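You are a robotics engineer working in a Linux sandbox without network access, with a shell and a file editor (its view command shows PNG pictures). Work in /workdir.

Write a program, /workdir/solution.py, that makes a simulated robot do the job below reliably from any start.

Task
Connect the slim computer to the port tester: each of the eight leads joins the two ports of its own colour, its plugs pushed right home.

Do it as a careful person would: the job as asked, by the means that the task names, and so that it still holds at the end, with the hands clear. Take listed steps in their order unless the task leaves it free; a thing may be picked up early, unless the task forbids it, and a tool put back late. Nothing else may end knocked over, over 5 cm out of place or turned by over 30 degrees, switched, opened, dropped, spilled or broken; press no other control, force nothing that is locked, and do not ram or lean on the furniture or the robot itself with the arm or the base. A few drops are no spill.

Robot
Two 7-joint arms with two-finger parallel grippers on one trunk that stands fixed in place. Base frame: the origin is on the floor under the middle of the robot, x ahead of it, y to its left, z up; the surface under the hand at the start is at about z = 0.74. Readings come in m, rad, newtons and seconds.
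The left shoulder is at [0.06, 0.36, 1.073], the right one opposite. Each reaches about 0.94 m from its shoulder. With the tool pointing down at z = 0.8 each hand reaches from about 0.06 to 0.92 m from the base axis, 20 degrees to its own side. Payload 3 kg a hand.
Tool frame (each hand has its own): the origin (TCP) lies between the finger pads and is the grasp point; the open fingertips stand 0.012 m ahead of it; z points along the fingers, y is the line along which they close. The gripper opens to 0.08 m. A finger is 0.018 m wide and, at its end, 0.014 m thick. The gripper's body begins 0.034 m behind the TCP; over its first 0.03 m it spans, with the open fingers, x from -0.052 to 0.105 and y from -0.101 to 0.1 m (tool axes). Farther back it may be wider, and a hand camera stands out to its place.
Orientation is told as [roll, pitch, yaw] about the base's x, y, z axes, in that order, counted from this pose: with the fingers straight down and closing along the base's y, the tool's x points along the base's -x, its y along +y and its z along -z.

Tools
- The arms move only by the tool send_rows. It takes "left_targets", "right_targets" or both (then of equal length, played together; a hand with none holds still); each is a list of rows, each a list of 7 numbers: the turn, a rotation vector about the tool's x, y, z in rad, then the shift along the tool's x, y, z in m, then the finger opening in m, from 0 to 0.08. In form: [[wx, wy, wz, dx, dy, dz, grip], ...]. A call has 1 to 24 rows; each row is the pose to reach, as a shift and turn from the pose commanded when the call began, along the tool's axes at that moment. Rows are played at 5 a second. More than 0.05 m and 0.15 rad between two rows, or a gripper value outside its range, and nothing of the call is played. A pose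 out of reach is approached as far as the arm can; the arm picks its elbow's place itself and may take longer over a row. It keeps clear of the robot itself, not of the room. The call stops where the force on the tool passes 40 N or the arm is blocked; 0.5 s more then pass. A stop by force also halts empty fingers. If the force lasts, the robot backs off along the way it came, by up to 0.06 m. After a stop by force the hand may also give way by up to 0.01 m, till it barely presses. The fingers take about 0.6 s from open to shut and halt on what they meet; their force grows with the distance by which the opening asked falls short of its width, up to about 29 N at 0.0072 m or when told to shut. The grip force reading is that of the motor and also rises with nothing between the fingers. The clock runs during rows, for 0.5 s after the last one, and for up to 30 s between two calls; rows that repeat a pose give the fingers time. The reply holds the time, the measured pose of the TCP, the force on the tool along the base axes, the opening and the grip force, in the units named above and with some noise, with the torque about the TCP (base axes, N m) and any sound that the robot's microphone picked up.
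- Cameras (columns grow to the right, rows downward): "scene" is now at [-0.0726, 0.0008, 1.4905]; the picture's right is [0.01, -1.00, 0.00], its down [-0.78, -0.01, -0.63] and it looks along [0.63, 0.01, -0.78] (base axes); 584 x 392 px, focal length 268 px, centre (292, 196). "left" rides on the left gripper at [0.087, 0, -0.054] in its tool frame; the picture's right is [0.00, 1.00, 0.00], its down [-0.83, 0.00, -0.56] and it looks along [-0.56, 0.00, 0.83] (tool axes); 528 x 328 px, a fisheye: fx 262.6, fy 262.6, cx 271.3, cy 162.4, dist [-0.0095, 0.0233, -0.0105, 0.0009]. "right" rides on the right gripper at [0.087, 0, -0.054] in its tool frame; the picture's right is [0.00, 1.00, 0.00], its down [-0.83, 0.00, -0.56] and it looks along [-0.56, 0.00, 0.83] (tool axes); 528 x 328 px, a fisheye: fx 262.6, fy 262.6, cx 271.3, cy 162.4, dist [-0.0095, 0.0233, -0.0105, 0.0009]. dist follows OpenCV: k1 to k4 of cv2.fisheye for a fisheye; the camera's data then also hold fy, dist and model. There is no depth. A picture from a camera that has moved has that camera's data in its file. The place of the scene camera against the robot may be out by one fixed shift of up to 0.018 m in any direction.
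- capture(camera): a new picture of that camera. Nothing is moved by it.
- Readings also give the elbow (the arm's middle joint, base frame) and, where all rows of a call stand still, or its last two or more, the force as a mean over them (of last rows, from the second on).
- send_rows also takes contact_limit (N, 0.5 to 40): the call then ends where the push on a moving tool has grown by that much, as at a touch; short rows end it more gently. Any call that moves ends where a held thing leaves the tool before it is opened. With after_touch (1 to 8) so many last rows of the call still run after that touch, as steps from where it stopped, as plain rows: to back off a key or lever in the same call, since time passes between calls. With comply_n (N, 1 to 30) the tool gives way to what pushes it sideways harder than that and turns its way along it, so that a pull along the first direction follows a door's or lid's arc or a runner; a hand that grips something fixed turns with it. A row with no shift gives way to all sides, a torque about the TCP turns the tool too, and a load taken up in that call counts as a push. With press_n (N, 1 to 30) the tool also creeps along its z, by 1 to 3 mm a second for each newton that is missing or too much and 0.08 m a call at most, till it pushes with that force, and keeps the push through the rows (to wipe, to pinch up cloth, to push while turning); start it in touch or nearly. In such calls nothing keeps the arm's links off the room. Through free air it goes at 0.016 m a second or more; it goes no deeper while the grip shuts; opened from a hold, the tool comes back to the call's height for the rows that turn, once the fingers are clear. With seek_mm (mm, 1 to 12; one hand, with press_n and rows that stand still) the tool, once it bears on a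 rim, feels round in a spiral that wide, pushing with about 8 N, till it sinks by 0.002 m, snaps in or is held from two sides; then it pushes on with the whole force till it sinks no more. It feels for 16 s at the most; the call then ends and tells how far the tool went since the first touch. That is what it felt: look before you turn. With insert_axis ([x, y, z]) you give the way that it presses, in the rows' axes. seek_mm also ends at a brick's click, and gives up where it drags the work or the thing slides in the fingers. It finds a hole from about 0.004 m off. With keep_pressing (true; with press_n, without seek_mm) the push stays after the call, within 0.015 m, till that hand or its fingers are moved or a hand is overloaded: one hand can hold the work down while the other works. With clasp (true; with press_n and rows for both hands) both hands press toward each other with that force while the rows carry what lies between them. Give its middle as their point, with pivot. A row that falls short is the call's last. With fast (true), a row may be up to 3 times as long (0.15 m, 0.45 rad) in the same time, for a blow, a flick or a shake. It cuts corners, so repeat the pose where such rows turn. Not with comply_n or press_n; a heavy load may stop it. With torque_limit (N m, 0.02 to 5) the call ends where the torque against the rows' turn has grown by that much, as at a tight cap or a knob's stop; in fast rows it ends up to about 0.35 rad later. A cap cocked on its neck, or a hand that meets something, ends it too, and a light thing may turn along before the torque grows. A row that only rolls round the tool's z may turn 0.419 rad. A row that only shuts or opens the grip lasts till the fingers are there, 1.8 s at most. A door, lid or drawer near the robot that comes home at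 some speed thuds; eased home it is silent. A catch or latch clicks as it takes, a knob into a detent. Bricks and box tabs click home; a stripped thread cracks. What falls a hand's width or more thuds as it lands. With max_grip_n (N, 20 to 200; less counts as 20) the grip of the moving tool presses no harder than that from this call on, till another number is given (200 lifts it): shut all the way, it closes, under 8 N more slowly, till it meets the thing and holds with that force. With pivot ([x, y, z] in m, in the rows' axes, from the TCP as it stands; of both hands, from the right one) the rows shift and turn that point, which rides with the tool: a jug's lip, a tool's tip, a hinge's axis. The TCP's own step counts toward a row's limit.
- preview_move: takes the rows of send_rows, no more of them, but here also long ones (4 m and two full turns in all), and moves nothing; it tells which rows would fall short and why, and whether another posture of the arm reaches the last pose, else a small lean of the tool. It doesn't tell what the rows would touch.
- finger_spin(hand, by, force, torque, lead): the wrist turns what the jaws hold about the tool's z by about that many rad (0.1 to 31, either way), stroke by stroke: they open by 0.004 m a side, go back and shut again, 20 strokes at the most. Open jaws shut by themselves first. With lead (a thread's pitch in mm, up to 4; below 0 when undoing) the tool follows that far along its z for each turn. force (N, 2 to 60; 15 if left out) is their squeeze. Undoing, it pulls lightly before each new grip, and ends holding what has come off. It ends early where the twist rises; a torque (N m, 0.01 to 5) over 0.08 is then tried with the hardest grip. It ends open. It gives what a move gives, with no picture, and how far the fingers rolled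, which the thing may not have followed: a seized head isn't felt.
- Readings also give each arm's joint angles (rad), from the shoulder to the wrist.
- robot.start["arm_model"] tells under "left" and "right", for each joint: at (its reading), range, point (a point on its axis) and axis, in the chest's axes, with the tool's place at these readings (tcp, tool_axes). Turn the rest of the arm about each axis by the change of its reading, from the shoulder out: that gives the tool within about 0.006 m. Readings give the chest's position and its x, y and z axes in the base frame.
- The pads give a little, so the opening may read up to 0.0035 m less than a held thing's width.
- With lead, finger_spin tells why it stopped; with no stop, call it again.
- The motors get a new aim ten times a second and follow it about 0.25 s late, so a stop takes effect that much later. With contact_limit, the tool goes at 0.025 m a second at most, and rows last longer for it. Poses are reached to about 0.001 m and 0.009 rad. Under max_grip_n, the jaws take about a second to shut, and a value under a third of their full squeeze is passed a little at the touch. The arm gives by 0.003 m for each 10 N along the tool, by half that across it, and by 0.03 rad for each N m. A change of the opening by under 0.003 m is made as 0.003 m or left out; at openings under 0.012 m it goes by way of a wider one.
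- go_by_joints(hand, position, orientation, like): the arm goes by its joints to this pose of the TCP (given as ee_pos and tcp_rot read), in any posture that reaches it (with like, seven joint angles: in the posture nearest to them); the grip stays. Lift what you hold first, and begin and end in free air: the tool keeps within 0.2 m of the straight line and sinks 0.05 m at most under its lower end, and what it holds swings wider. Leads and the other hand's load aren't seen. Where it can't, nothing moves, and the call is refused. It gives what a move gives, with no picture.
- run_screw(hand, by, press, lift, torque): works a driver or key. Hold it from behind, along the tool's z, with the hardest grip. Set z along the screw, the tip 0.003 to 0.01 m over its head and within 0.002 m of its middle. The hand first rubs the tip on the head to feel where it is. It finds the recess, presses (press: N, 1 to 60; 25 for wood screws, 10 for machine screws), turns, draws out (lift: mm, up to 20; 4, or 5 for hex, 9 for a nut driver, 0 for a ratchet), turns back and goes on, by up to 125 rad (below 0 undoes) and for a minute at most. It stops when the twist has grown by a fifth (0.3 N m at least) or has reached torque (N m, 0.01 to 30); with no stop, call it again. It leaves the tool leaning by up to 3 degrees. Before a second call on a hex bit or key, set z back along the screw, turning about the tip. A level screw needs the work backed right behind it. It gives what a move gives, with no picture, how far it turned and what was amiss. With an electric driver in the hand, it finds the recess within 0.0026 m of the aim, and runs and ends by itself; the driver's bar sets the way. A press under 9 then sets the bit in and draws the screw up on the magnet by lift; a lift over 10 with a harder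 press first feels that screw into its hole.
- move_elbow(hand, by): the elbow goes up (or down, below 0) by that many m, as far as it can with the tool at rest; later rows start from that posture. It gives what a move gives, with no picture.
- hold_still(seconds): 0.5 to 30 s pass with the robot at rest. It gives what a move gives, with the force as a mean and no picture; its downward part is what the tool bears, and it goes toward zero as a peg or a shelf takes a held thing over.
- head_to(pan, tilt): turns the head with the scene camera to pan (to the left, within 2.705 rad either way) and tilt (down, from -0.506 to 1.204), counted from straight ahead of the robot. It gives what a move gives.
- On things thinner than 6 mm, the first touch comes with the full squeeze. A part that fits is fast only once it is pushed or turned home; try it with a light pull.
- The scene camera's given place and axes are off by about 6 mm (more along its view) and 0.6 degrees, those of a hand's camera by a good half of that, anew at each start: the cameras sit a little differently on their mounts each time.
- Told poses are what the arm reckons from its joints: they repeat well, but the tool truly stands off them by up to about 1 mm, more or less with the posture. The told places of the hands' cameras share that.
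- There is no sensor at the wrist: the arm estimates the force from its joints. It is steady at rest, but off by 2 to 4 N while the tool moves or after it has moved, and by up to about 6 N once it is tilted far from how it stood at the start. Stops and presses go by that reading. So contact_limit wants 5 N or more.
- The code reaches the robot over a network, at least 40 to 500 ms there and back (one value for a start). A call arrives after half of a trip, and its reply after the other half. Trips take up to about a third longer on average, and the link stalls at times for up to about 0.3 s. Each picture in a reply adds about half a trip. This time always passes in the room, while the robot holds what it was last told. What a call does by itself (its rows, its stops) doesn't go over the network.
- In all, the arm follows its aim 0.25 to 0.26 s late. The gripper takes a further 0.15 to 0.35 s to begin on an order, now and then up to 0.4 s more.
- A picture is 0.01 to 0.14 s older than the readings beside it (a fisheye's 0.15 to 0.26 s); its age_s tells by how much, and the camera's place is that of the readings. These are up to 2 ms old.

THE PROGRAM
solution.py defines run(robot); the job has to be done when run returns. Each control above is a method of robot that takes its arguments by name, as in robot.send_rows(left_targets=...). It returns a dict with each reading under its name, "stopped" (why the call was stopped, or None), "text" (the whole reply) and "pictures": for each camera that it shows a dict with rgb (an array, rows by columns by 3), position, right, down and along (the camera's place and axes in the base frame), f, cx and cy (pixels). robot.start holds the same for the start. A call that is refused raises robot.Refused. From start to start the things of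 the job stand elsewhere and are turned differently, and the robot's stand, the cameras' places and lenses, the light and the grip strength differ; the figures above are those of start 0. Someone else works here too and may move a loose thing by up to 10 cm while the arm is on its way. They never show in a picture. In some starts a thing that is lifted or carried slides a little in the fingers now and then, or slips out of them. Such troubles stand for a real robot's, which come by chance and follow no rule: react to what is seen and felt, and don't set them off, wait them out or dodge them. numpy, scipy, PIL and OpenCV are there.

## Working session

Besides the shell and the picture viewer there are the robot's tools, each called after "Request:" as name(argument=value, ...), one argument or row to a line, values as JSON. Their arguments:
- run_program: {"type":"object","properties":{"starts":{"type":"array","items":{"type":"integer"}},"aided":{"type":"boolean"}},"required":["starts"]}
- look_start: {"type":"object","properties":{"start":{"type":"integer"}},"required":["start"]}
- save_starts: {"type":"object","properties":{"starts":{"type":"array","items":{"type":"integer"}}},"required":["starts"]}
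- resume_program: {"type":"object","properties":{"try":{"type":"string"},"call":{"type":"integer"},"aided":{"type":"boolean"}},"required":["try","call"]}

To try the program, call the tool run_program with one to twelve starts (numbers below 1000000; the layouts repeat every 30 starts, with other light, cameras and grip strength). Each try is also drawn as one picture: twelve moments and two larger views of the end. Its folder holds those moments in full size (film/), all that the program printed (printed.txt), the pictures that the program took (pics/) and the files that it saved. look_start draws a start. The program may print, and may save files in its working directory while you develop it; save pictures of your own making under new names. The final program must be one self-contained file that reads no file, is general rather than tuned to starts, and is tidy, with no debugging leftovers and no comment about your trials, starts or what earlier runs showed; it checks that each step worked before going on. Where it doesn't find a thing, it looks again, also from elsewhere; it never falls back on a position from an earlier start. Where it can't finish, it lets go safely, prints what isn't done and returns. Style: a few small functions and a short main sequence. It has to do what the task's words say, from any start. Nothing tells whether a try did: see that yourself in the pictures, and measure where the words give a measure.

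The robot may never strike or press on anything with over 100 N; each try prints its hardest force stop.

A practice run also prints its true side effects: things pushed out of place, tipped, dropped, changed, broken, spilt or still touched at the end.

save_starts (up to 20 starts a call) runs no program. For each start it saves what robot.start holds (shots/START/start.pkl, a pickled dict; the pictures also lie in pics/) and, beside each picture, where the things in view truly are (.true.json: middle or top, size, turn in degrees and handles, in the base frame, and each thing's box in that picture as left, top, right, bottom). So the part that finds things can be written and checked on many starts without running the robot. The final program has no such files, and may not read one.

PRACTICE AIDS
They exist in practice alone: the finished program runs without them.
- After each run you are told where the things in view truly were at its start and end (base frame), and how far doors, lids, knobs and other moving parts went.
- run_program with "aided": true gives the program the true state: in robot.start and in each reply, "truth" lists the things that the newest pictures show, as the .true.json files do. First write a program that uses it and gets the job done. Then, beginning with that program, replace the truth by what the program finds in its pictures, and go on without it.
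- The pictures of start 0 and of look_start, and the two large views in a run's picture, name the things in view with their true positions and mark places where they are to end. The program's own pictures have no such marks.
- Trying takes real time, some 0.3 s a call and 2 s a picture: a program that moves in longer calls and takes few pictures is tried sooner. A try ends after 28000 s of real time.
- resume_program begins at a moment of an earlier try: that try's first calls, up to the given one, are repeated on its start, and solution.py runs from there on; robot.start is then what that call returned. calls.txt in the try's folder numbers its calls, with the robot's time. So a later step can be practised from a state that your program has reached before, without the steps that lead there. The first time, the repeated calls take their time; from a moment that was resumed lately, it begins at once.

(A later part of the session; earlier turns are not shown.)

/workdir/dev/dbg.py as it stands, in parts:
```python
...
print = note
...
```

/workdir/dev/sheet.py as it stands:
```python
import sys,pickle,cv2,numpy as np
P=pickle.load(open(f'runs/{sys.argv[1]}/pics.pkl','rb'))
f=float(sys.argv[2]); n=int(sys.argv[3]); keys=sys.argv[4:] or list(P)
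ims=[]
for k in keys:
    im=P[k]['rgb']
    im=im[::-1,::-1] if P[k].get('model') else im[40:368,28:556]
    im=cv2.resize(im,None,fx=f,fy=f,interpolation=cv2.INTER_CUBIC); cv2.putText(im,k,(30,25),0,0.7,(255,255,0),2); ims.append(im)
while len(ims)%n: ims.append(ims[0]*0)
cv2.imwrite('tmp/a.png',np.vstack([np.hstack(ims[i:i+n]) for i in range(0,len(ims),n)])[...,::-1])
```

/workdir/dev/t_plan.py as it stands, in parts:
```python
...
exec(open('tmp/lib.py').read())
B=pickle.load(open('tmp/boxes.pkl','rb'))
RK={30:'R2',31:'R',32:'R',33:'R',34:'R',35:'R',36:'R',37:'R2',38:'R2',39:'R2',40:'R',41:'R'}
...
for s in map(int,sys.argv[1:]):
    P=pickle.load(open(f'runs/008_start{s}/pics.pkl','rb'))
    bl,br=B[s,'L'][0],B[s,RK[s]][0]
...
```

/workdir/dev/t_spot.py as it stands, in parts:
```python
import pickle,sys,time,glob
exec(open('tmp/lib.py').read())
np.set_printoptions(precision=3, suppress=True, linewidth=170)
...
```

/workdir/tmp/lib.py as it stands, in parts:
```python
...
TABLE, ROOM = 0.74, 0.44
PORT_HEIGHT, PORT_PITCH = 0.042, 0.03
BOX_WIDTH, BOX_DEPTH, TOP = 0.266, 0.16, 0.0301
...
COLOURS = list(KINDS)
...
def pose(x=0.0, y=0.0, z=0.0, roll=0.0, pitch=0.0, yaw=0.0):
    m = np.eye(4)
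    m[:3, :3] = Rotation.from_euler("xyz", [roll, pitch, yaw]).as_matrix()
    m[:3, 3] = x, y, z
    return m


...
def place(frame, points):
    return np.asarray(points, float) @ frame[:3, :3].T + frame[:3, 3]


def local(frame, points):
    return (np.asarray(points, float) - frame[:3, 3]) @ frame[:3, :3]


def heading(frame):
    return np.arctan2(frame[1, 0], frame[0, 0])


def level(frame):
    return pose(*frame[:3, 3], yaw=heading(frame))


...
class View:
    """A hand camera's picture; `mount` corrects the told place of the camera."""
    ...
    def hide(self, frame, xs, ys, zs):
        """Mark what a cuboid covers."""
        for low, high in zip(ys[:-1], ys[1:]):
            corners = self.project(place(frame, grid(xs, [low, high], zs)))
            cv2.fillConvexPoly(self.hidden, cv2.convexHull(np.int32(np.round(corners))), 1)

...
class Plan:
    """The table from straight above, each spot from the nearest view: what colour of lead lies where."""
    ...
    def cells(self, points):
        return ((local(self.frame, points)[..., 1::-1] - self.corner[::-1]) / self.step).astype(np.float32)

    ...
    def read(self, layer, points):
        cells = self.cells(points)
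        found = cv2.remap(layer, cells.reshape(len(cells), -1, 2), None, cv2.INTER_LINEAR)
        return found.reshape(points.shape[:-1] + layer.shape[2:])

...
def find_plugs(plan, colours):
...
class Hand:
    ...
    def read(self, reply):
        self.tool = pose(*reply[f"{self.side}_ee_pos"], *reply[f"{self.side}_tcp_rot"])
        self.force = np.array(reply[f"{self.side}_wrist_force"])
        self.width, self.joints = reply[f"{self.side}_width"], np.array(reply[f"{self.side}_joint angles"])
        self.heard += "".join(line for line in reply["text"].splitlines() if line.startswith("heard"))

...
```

View /workdir/tmp/b.png

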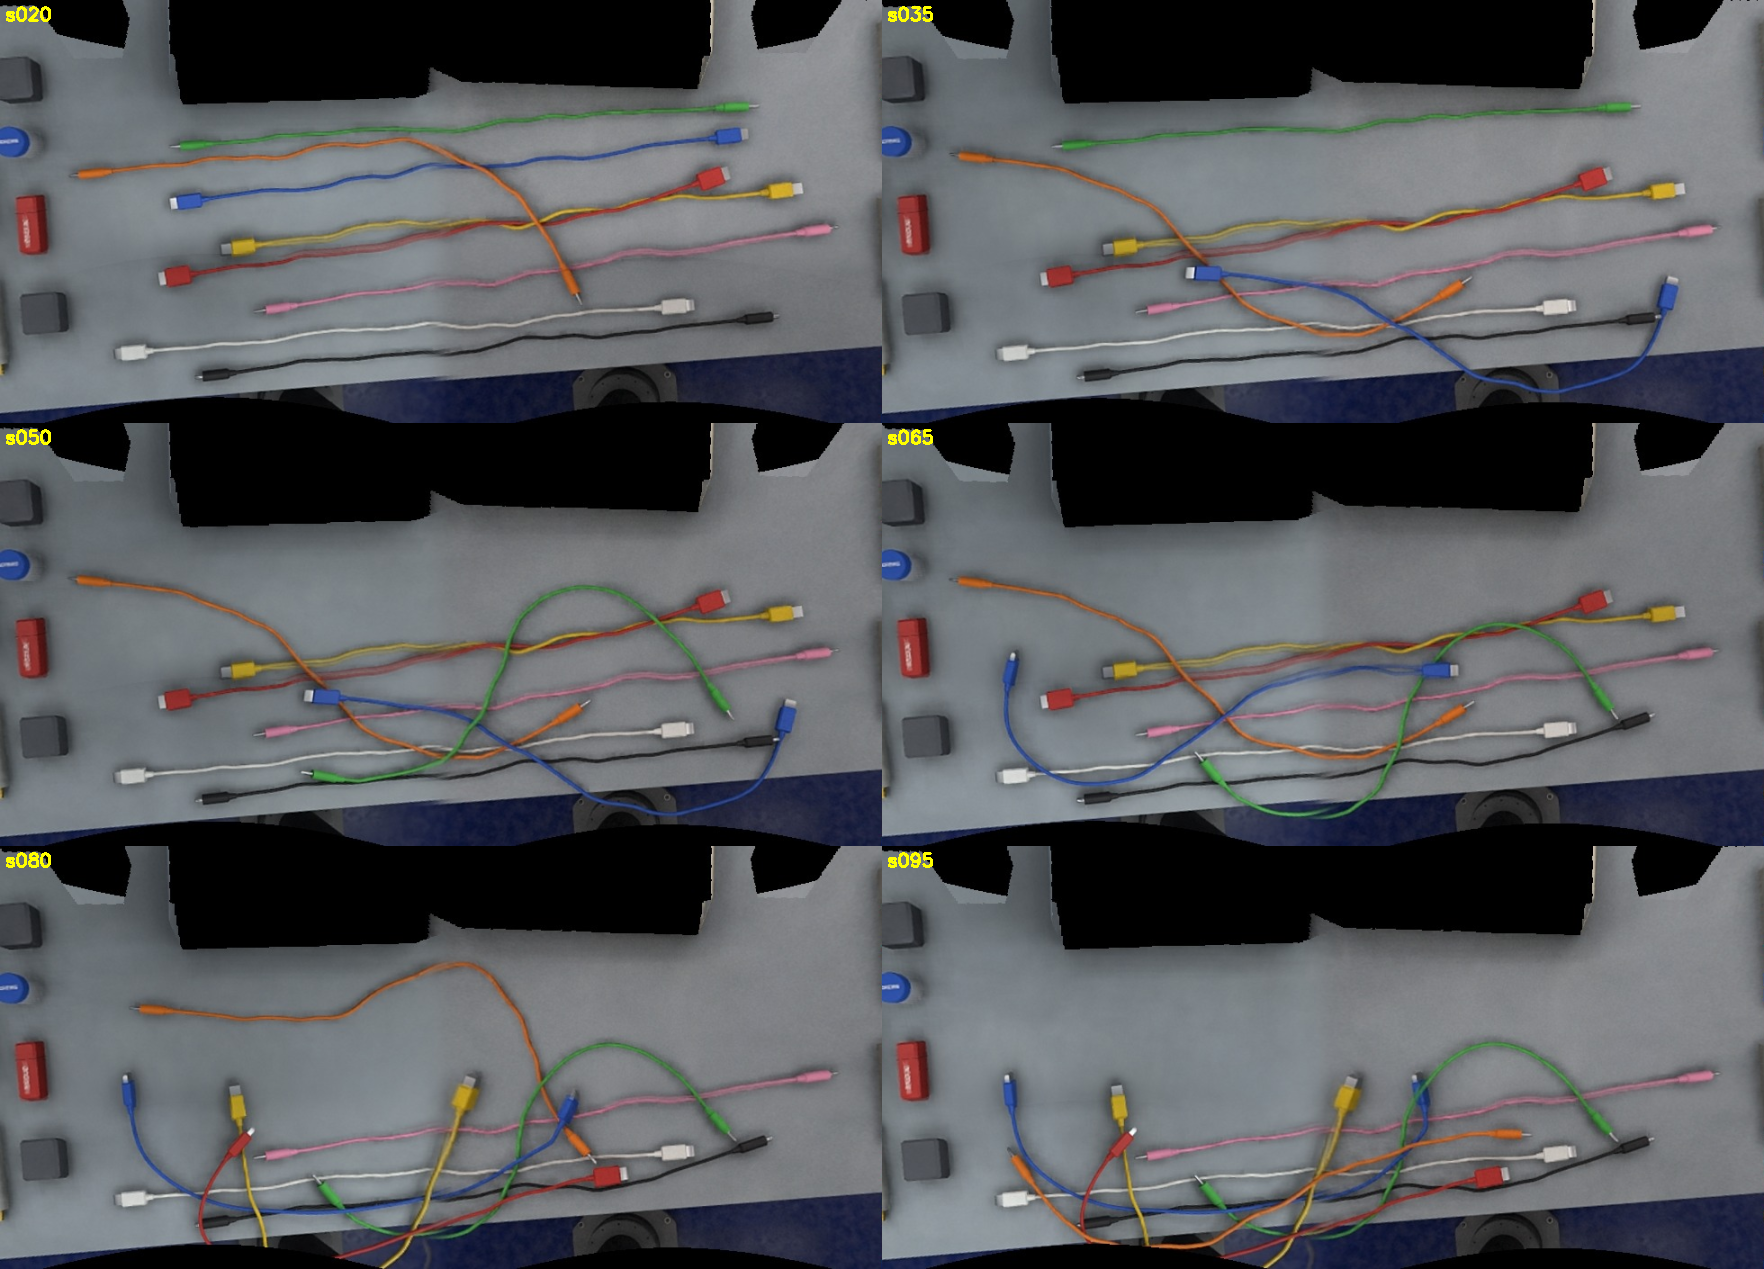

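View /workdir/tmp/a.png

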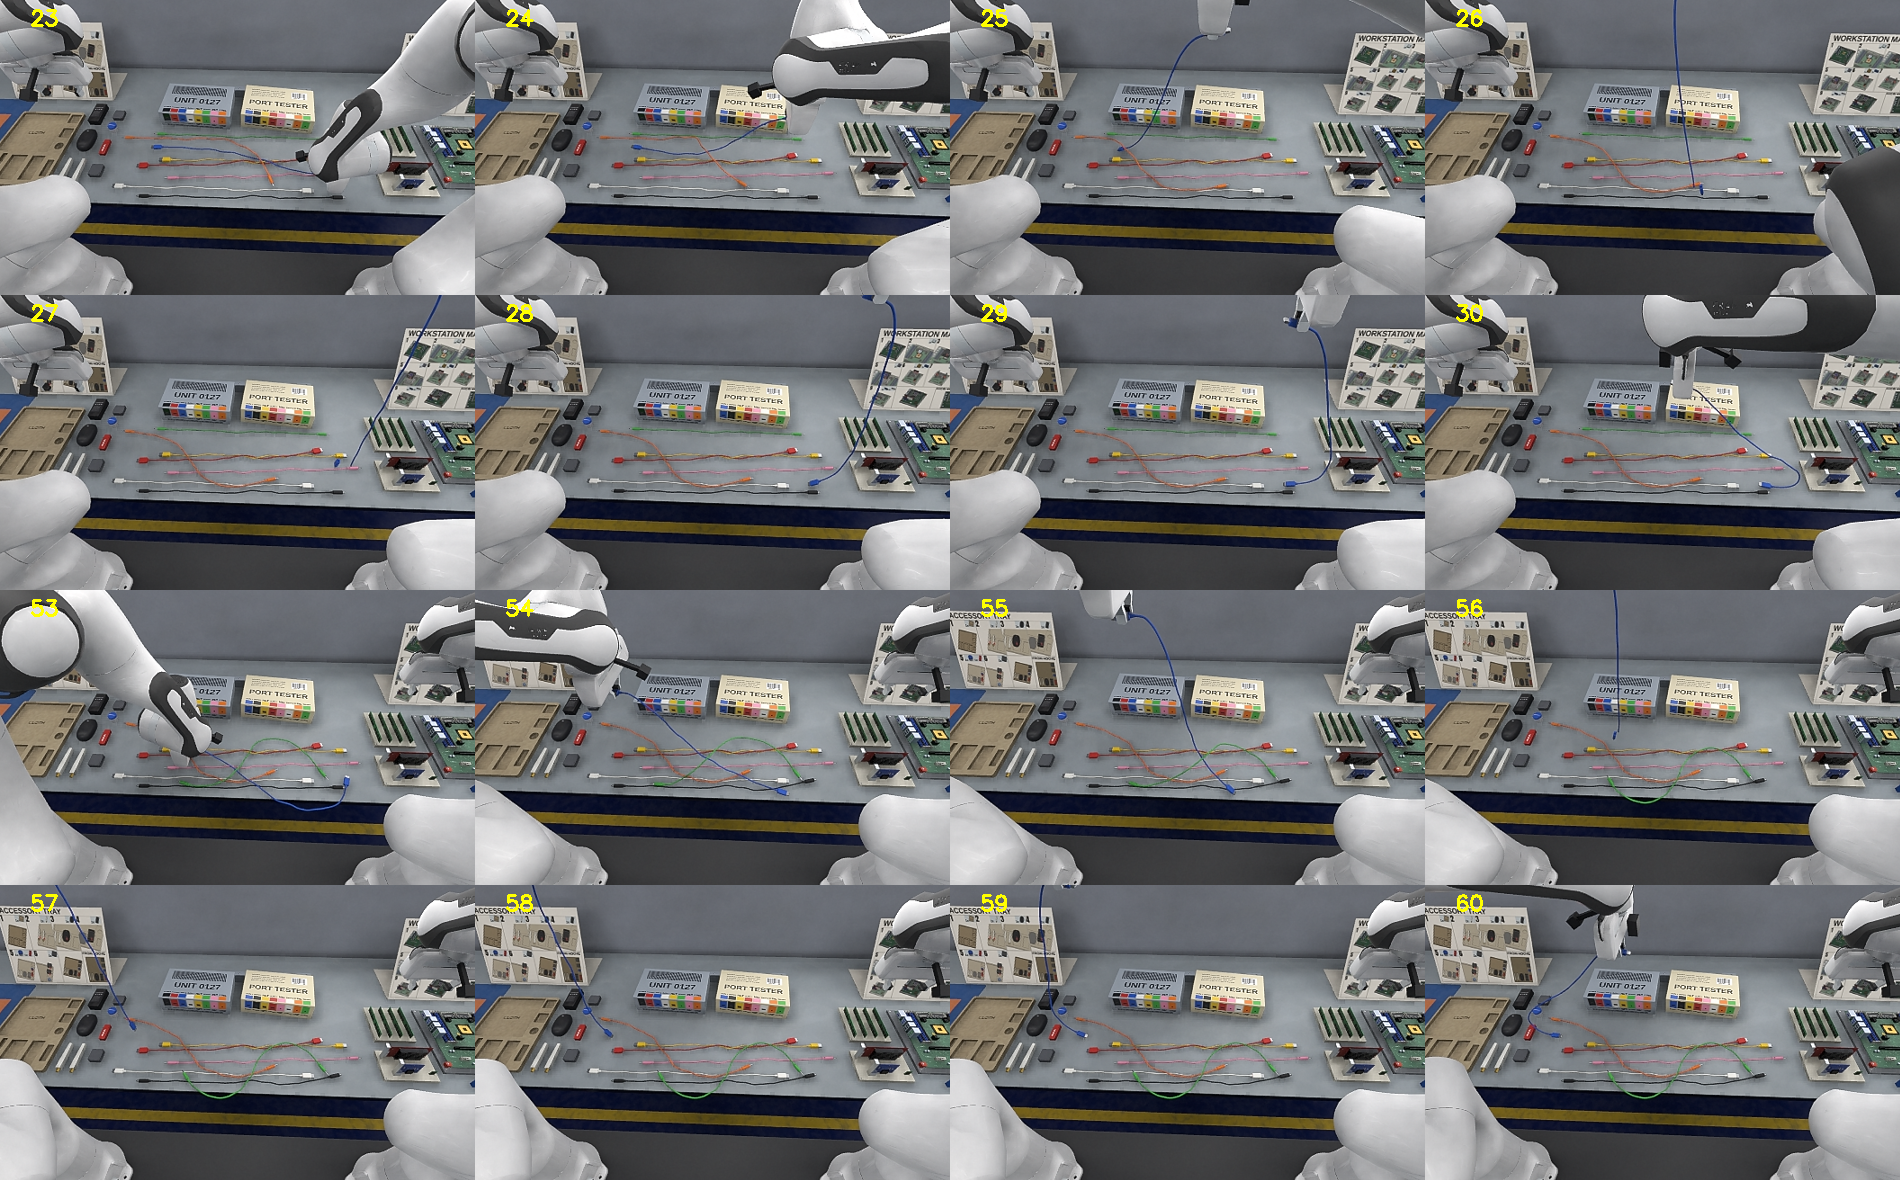

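```bash
cd /workdir; cat > dev/t_lay.py <<'E'
import pickle,time,sys
exec(open('tmp/lib.py').read())
np.set_printoptions(precision=3,suppress=True,linewidth=170)
B=pickle.load(open('tmp/boxes.pkl','rb'))
RK={30:'R2',31:'R',32:'R',33:'R',34:'R',35:'R',36:'R',37:'R2',38:'R2',39:'R2',40:'R',41:'R'}
ims=[]
for s in range(30,42):
    P=pickle.load(open(f'runs/008_start{s}/pics.pkl','rb'))
    bl,br=B[s,'L'][0],B[s,RK[s]][0]
    fr=pose(*(bl[:2,3]+br[:2,3])/2,TABLE,yaw=(heading(bl)+heading(br))/2)
    vs=[View(P[k],np.zeros(6)) for k in ('L2','R2')]
    for v in vs:
        for b in (bl,br): v.hide(b,[-0.002, BOX_DEPTH], np.linspace(-0.5, 0.5, 5) * BOX_WIDTH, [0.003 - PORT_HEIGHT, TOP])
    pl=Plan(vs,fr,(-.22,.05),(-.48,.48),.001); pg=find_plugs(pl,COLOURS)
    im=np.ascontiguousarray(np.uint8(np.clip(pl.rgb/pl.sum,0,255))[::-1,::-1])
    for b in (bl,br):
        for d in (.03,.107):
            uv=np.array(im.shape[1::-1])-1-pl.cells(place(level(b),[(0,.16,0),(-d,.16,0),(-d,-.133,0)] if b is bl else [(0,-.16,0),(-d,-.16,0),(-d,.133,0)]))
            cv2.polylines(im,[np.int32(uv)],False,(255,0,255),1)
    out=[]
    for p in pg:
        if p.score<1.15: continue
        c=place(p.frame,(-.02,0,0)); b,sg=(bl,1) if local(fr,c)[1]>0 else (br,-1)
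        x,y,_=local(level(b),c)
        if -x<.11 and sg*y-.133<.03: out.append(f"{'LR'[sg<0]}{p.colour[:3]} d={-x*1000:.0f} e={(sg*y-.133)*1000:.0f}")
    print(s,round(fr[0,3],2),' | '.join(out))
    cv2.putText(im,str(s),(5,25),0,.8,(255,255,0),2); ims.append(im)
cv2.imwrite('tmp/a.png',np.vstack([np.hstack(ims[i:i+2]) for i in range(0,12,2)])[...,::-1])
E
python3 dev/t_lay.py
```

```text
30 0.61 Rred d=106 e=11 | Rblu d=58 e=30 | Lgre d=47 e=-16
31 0.77 Lblu d=74 e=-10 | Rgre d=68 e=-34
32 0.61 Lblu d=105 e=-52 | Lyel d=34 e=-132 | Rgre d=35 e=-26
33 0.76 Rblu d=104 e=28
34 0.61 Lblu d=99 e=5 | Rblu d=80 e=19 | Rgre d=67 e=-93 | Lpin d=87 e=-86 | Lora d=24 e=-57
35 0.62 Rblu d=100 e=-71 | Lyel d=63 e=-80 | Lgre d=44 e=7 | Rgre d=28 e=24 | Rora d=40 e=-86
36 0.7 Lblu d=70 e=-31 | Rgre d=55 e=-23
37 0.67 Lblu d=100 e=-51 | Lgre d=62 e=-17
38 0.76 Rgre d=62 e=-102 | Rora d=53 e=-11
39 0.74 Lblu d=60 e=-53 | Lyel d=105 e=-78 | Rgre d=73 e=-71
40 0.6 Lblu d=90 e=-35 | Rgre d=36 e=-47 | Rora d=82 e=-18
41 0.7 Lblu d=57 e=8 | Lyel d=108 e=-35 | Rgre d=44 e=5 | Rora d=39 e=-98
```

View /workdir/tmp/a.png

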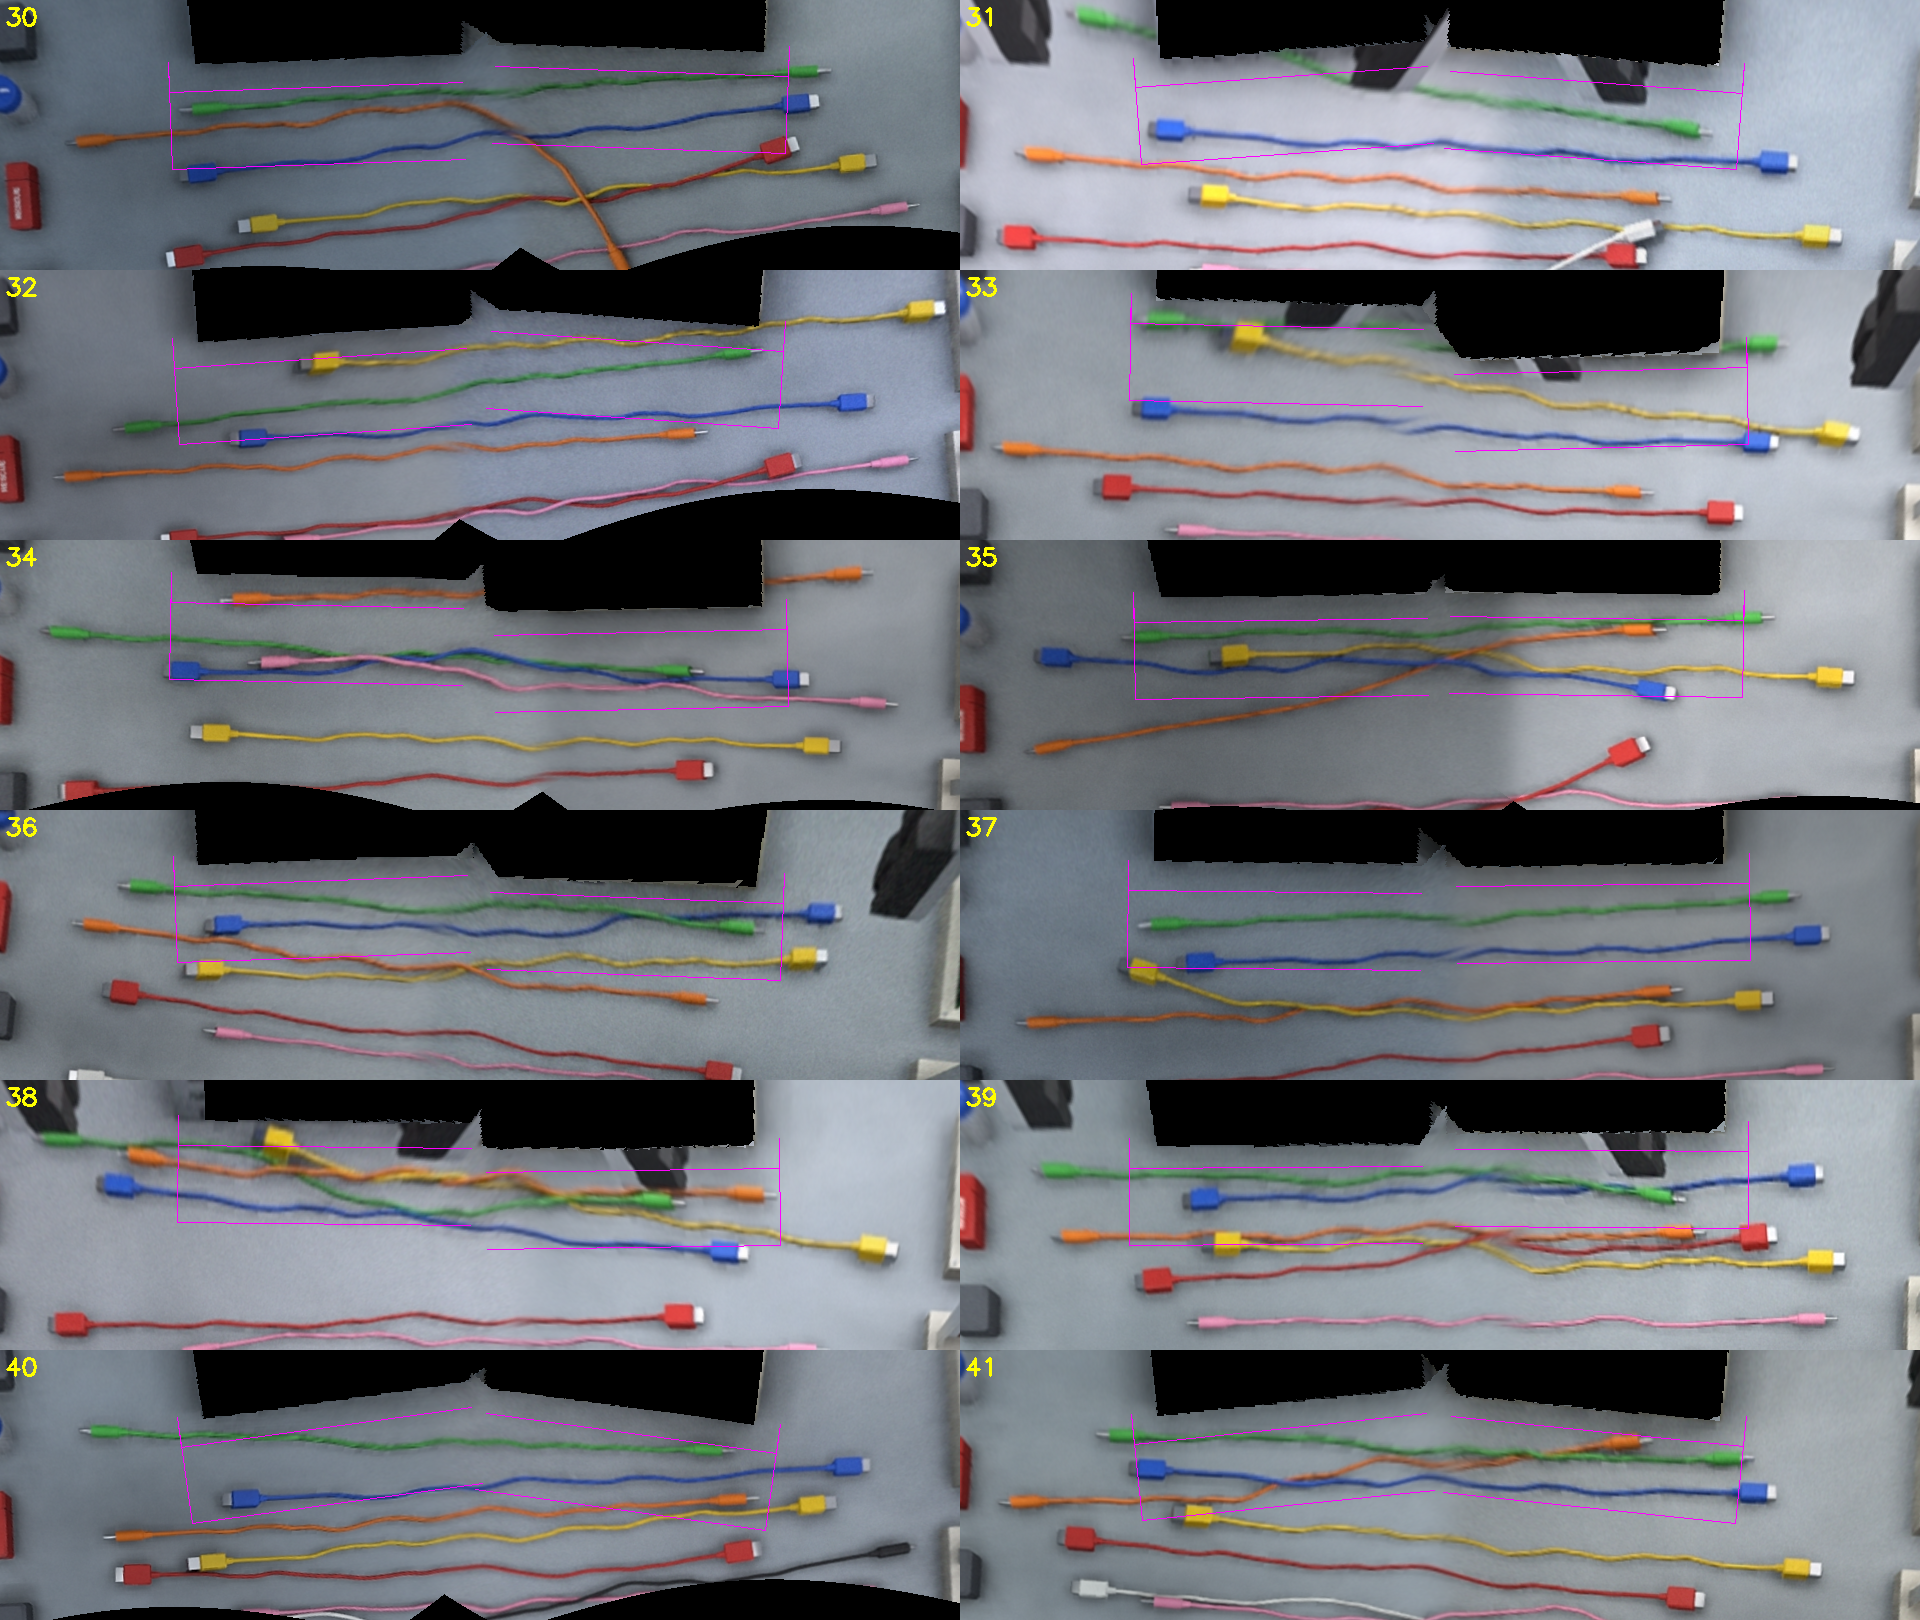

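```bash
cd /workdir; python3 dev/sheet.py 016_start60 1.6 2 96 97 98 82; sed -n 258,270p runs/016_start60/calls.txt | cut -c1-200; grep -A3 "CHECKPOINT 242" runs/016_start60/log.txt | head -1
```

```text
258 399.1 s send_rows
259 400.7 s send_rows
260 400.8 s capture
261 402.0 s send_rows
262 405.8 s send_rows
263 405.8 s capture
264 410.1 s send_rows
265 412.1 s send_rows
266 413.9 s send_rows
267 415.1 s send_rows
268 416.1 s send_rows
269 418.8 s send_rows
270 422.2 s send_rows
[242 t=370 p91] CHECKPOINT 242 [([0.000733, 0.001638, 0.001202, -0.002215, 0.00468, -0.000765], [0.615898, 0.184004, 0.779907, 0.001938, -0.003185, -0.05013], ['black', 'red', 'blue', 'white', 'yellow', 'green', 'pink', 'orange'], []), ([0.000937, -0.001769, -0.000293, -0.004688, 0.006894, -0.006639], [0.608337, -0.124175, 0.781832, -0.001462, 0.000498, -0.107998], ['blue', 'black', 'yellow', 'red', 'pink', 'white', 'orange', 'green'], [])]
```

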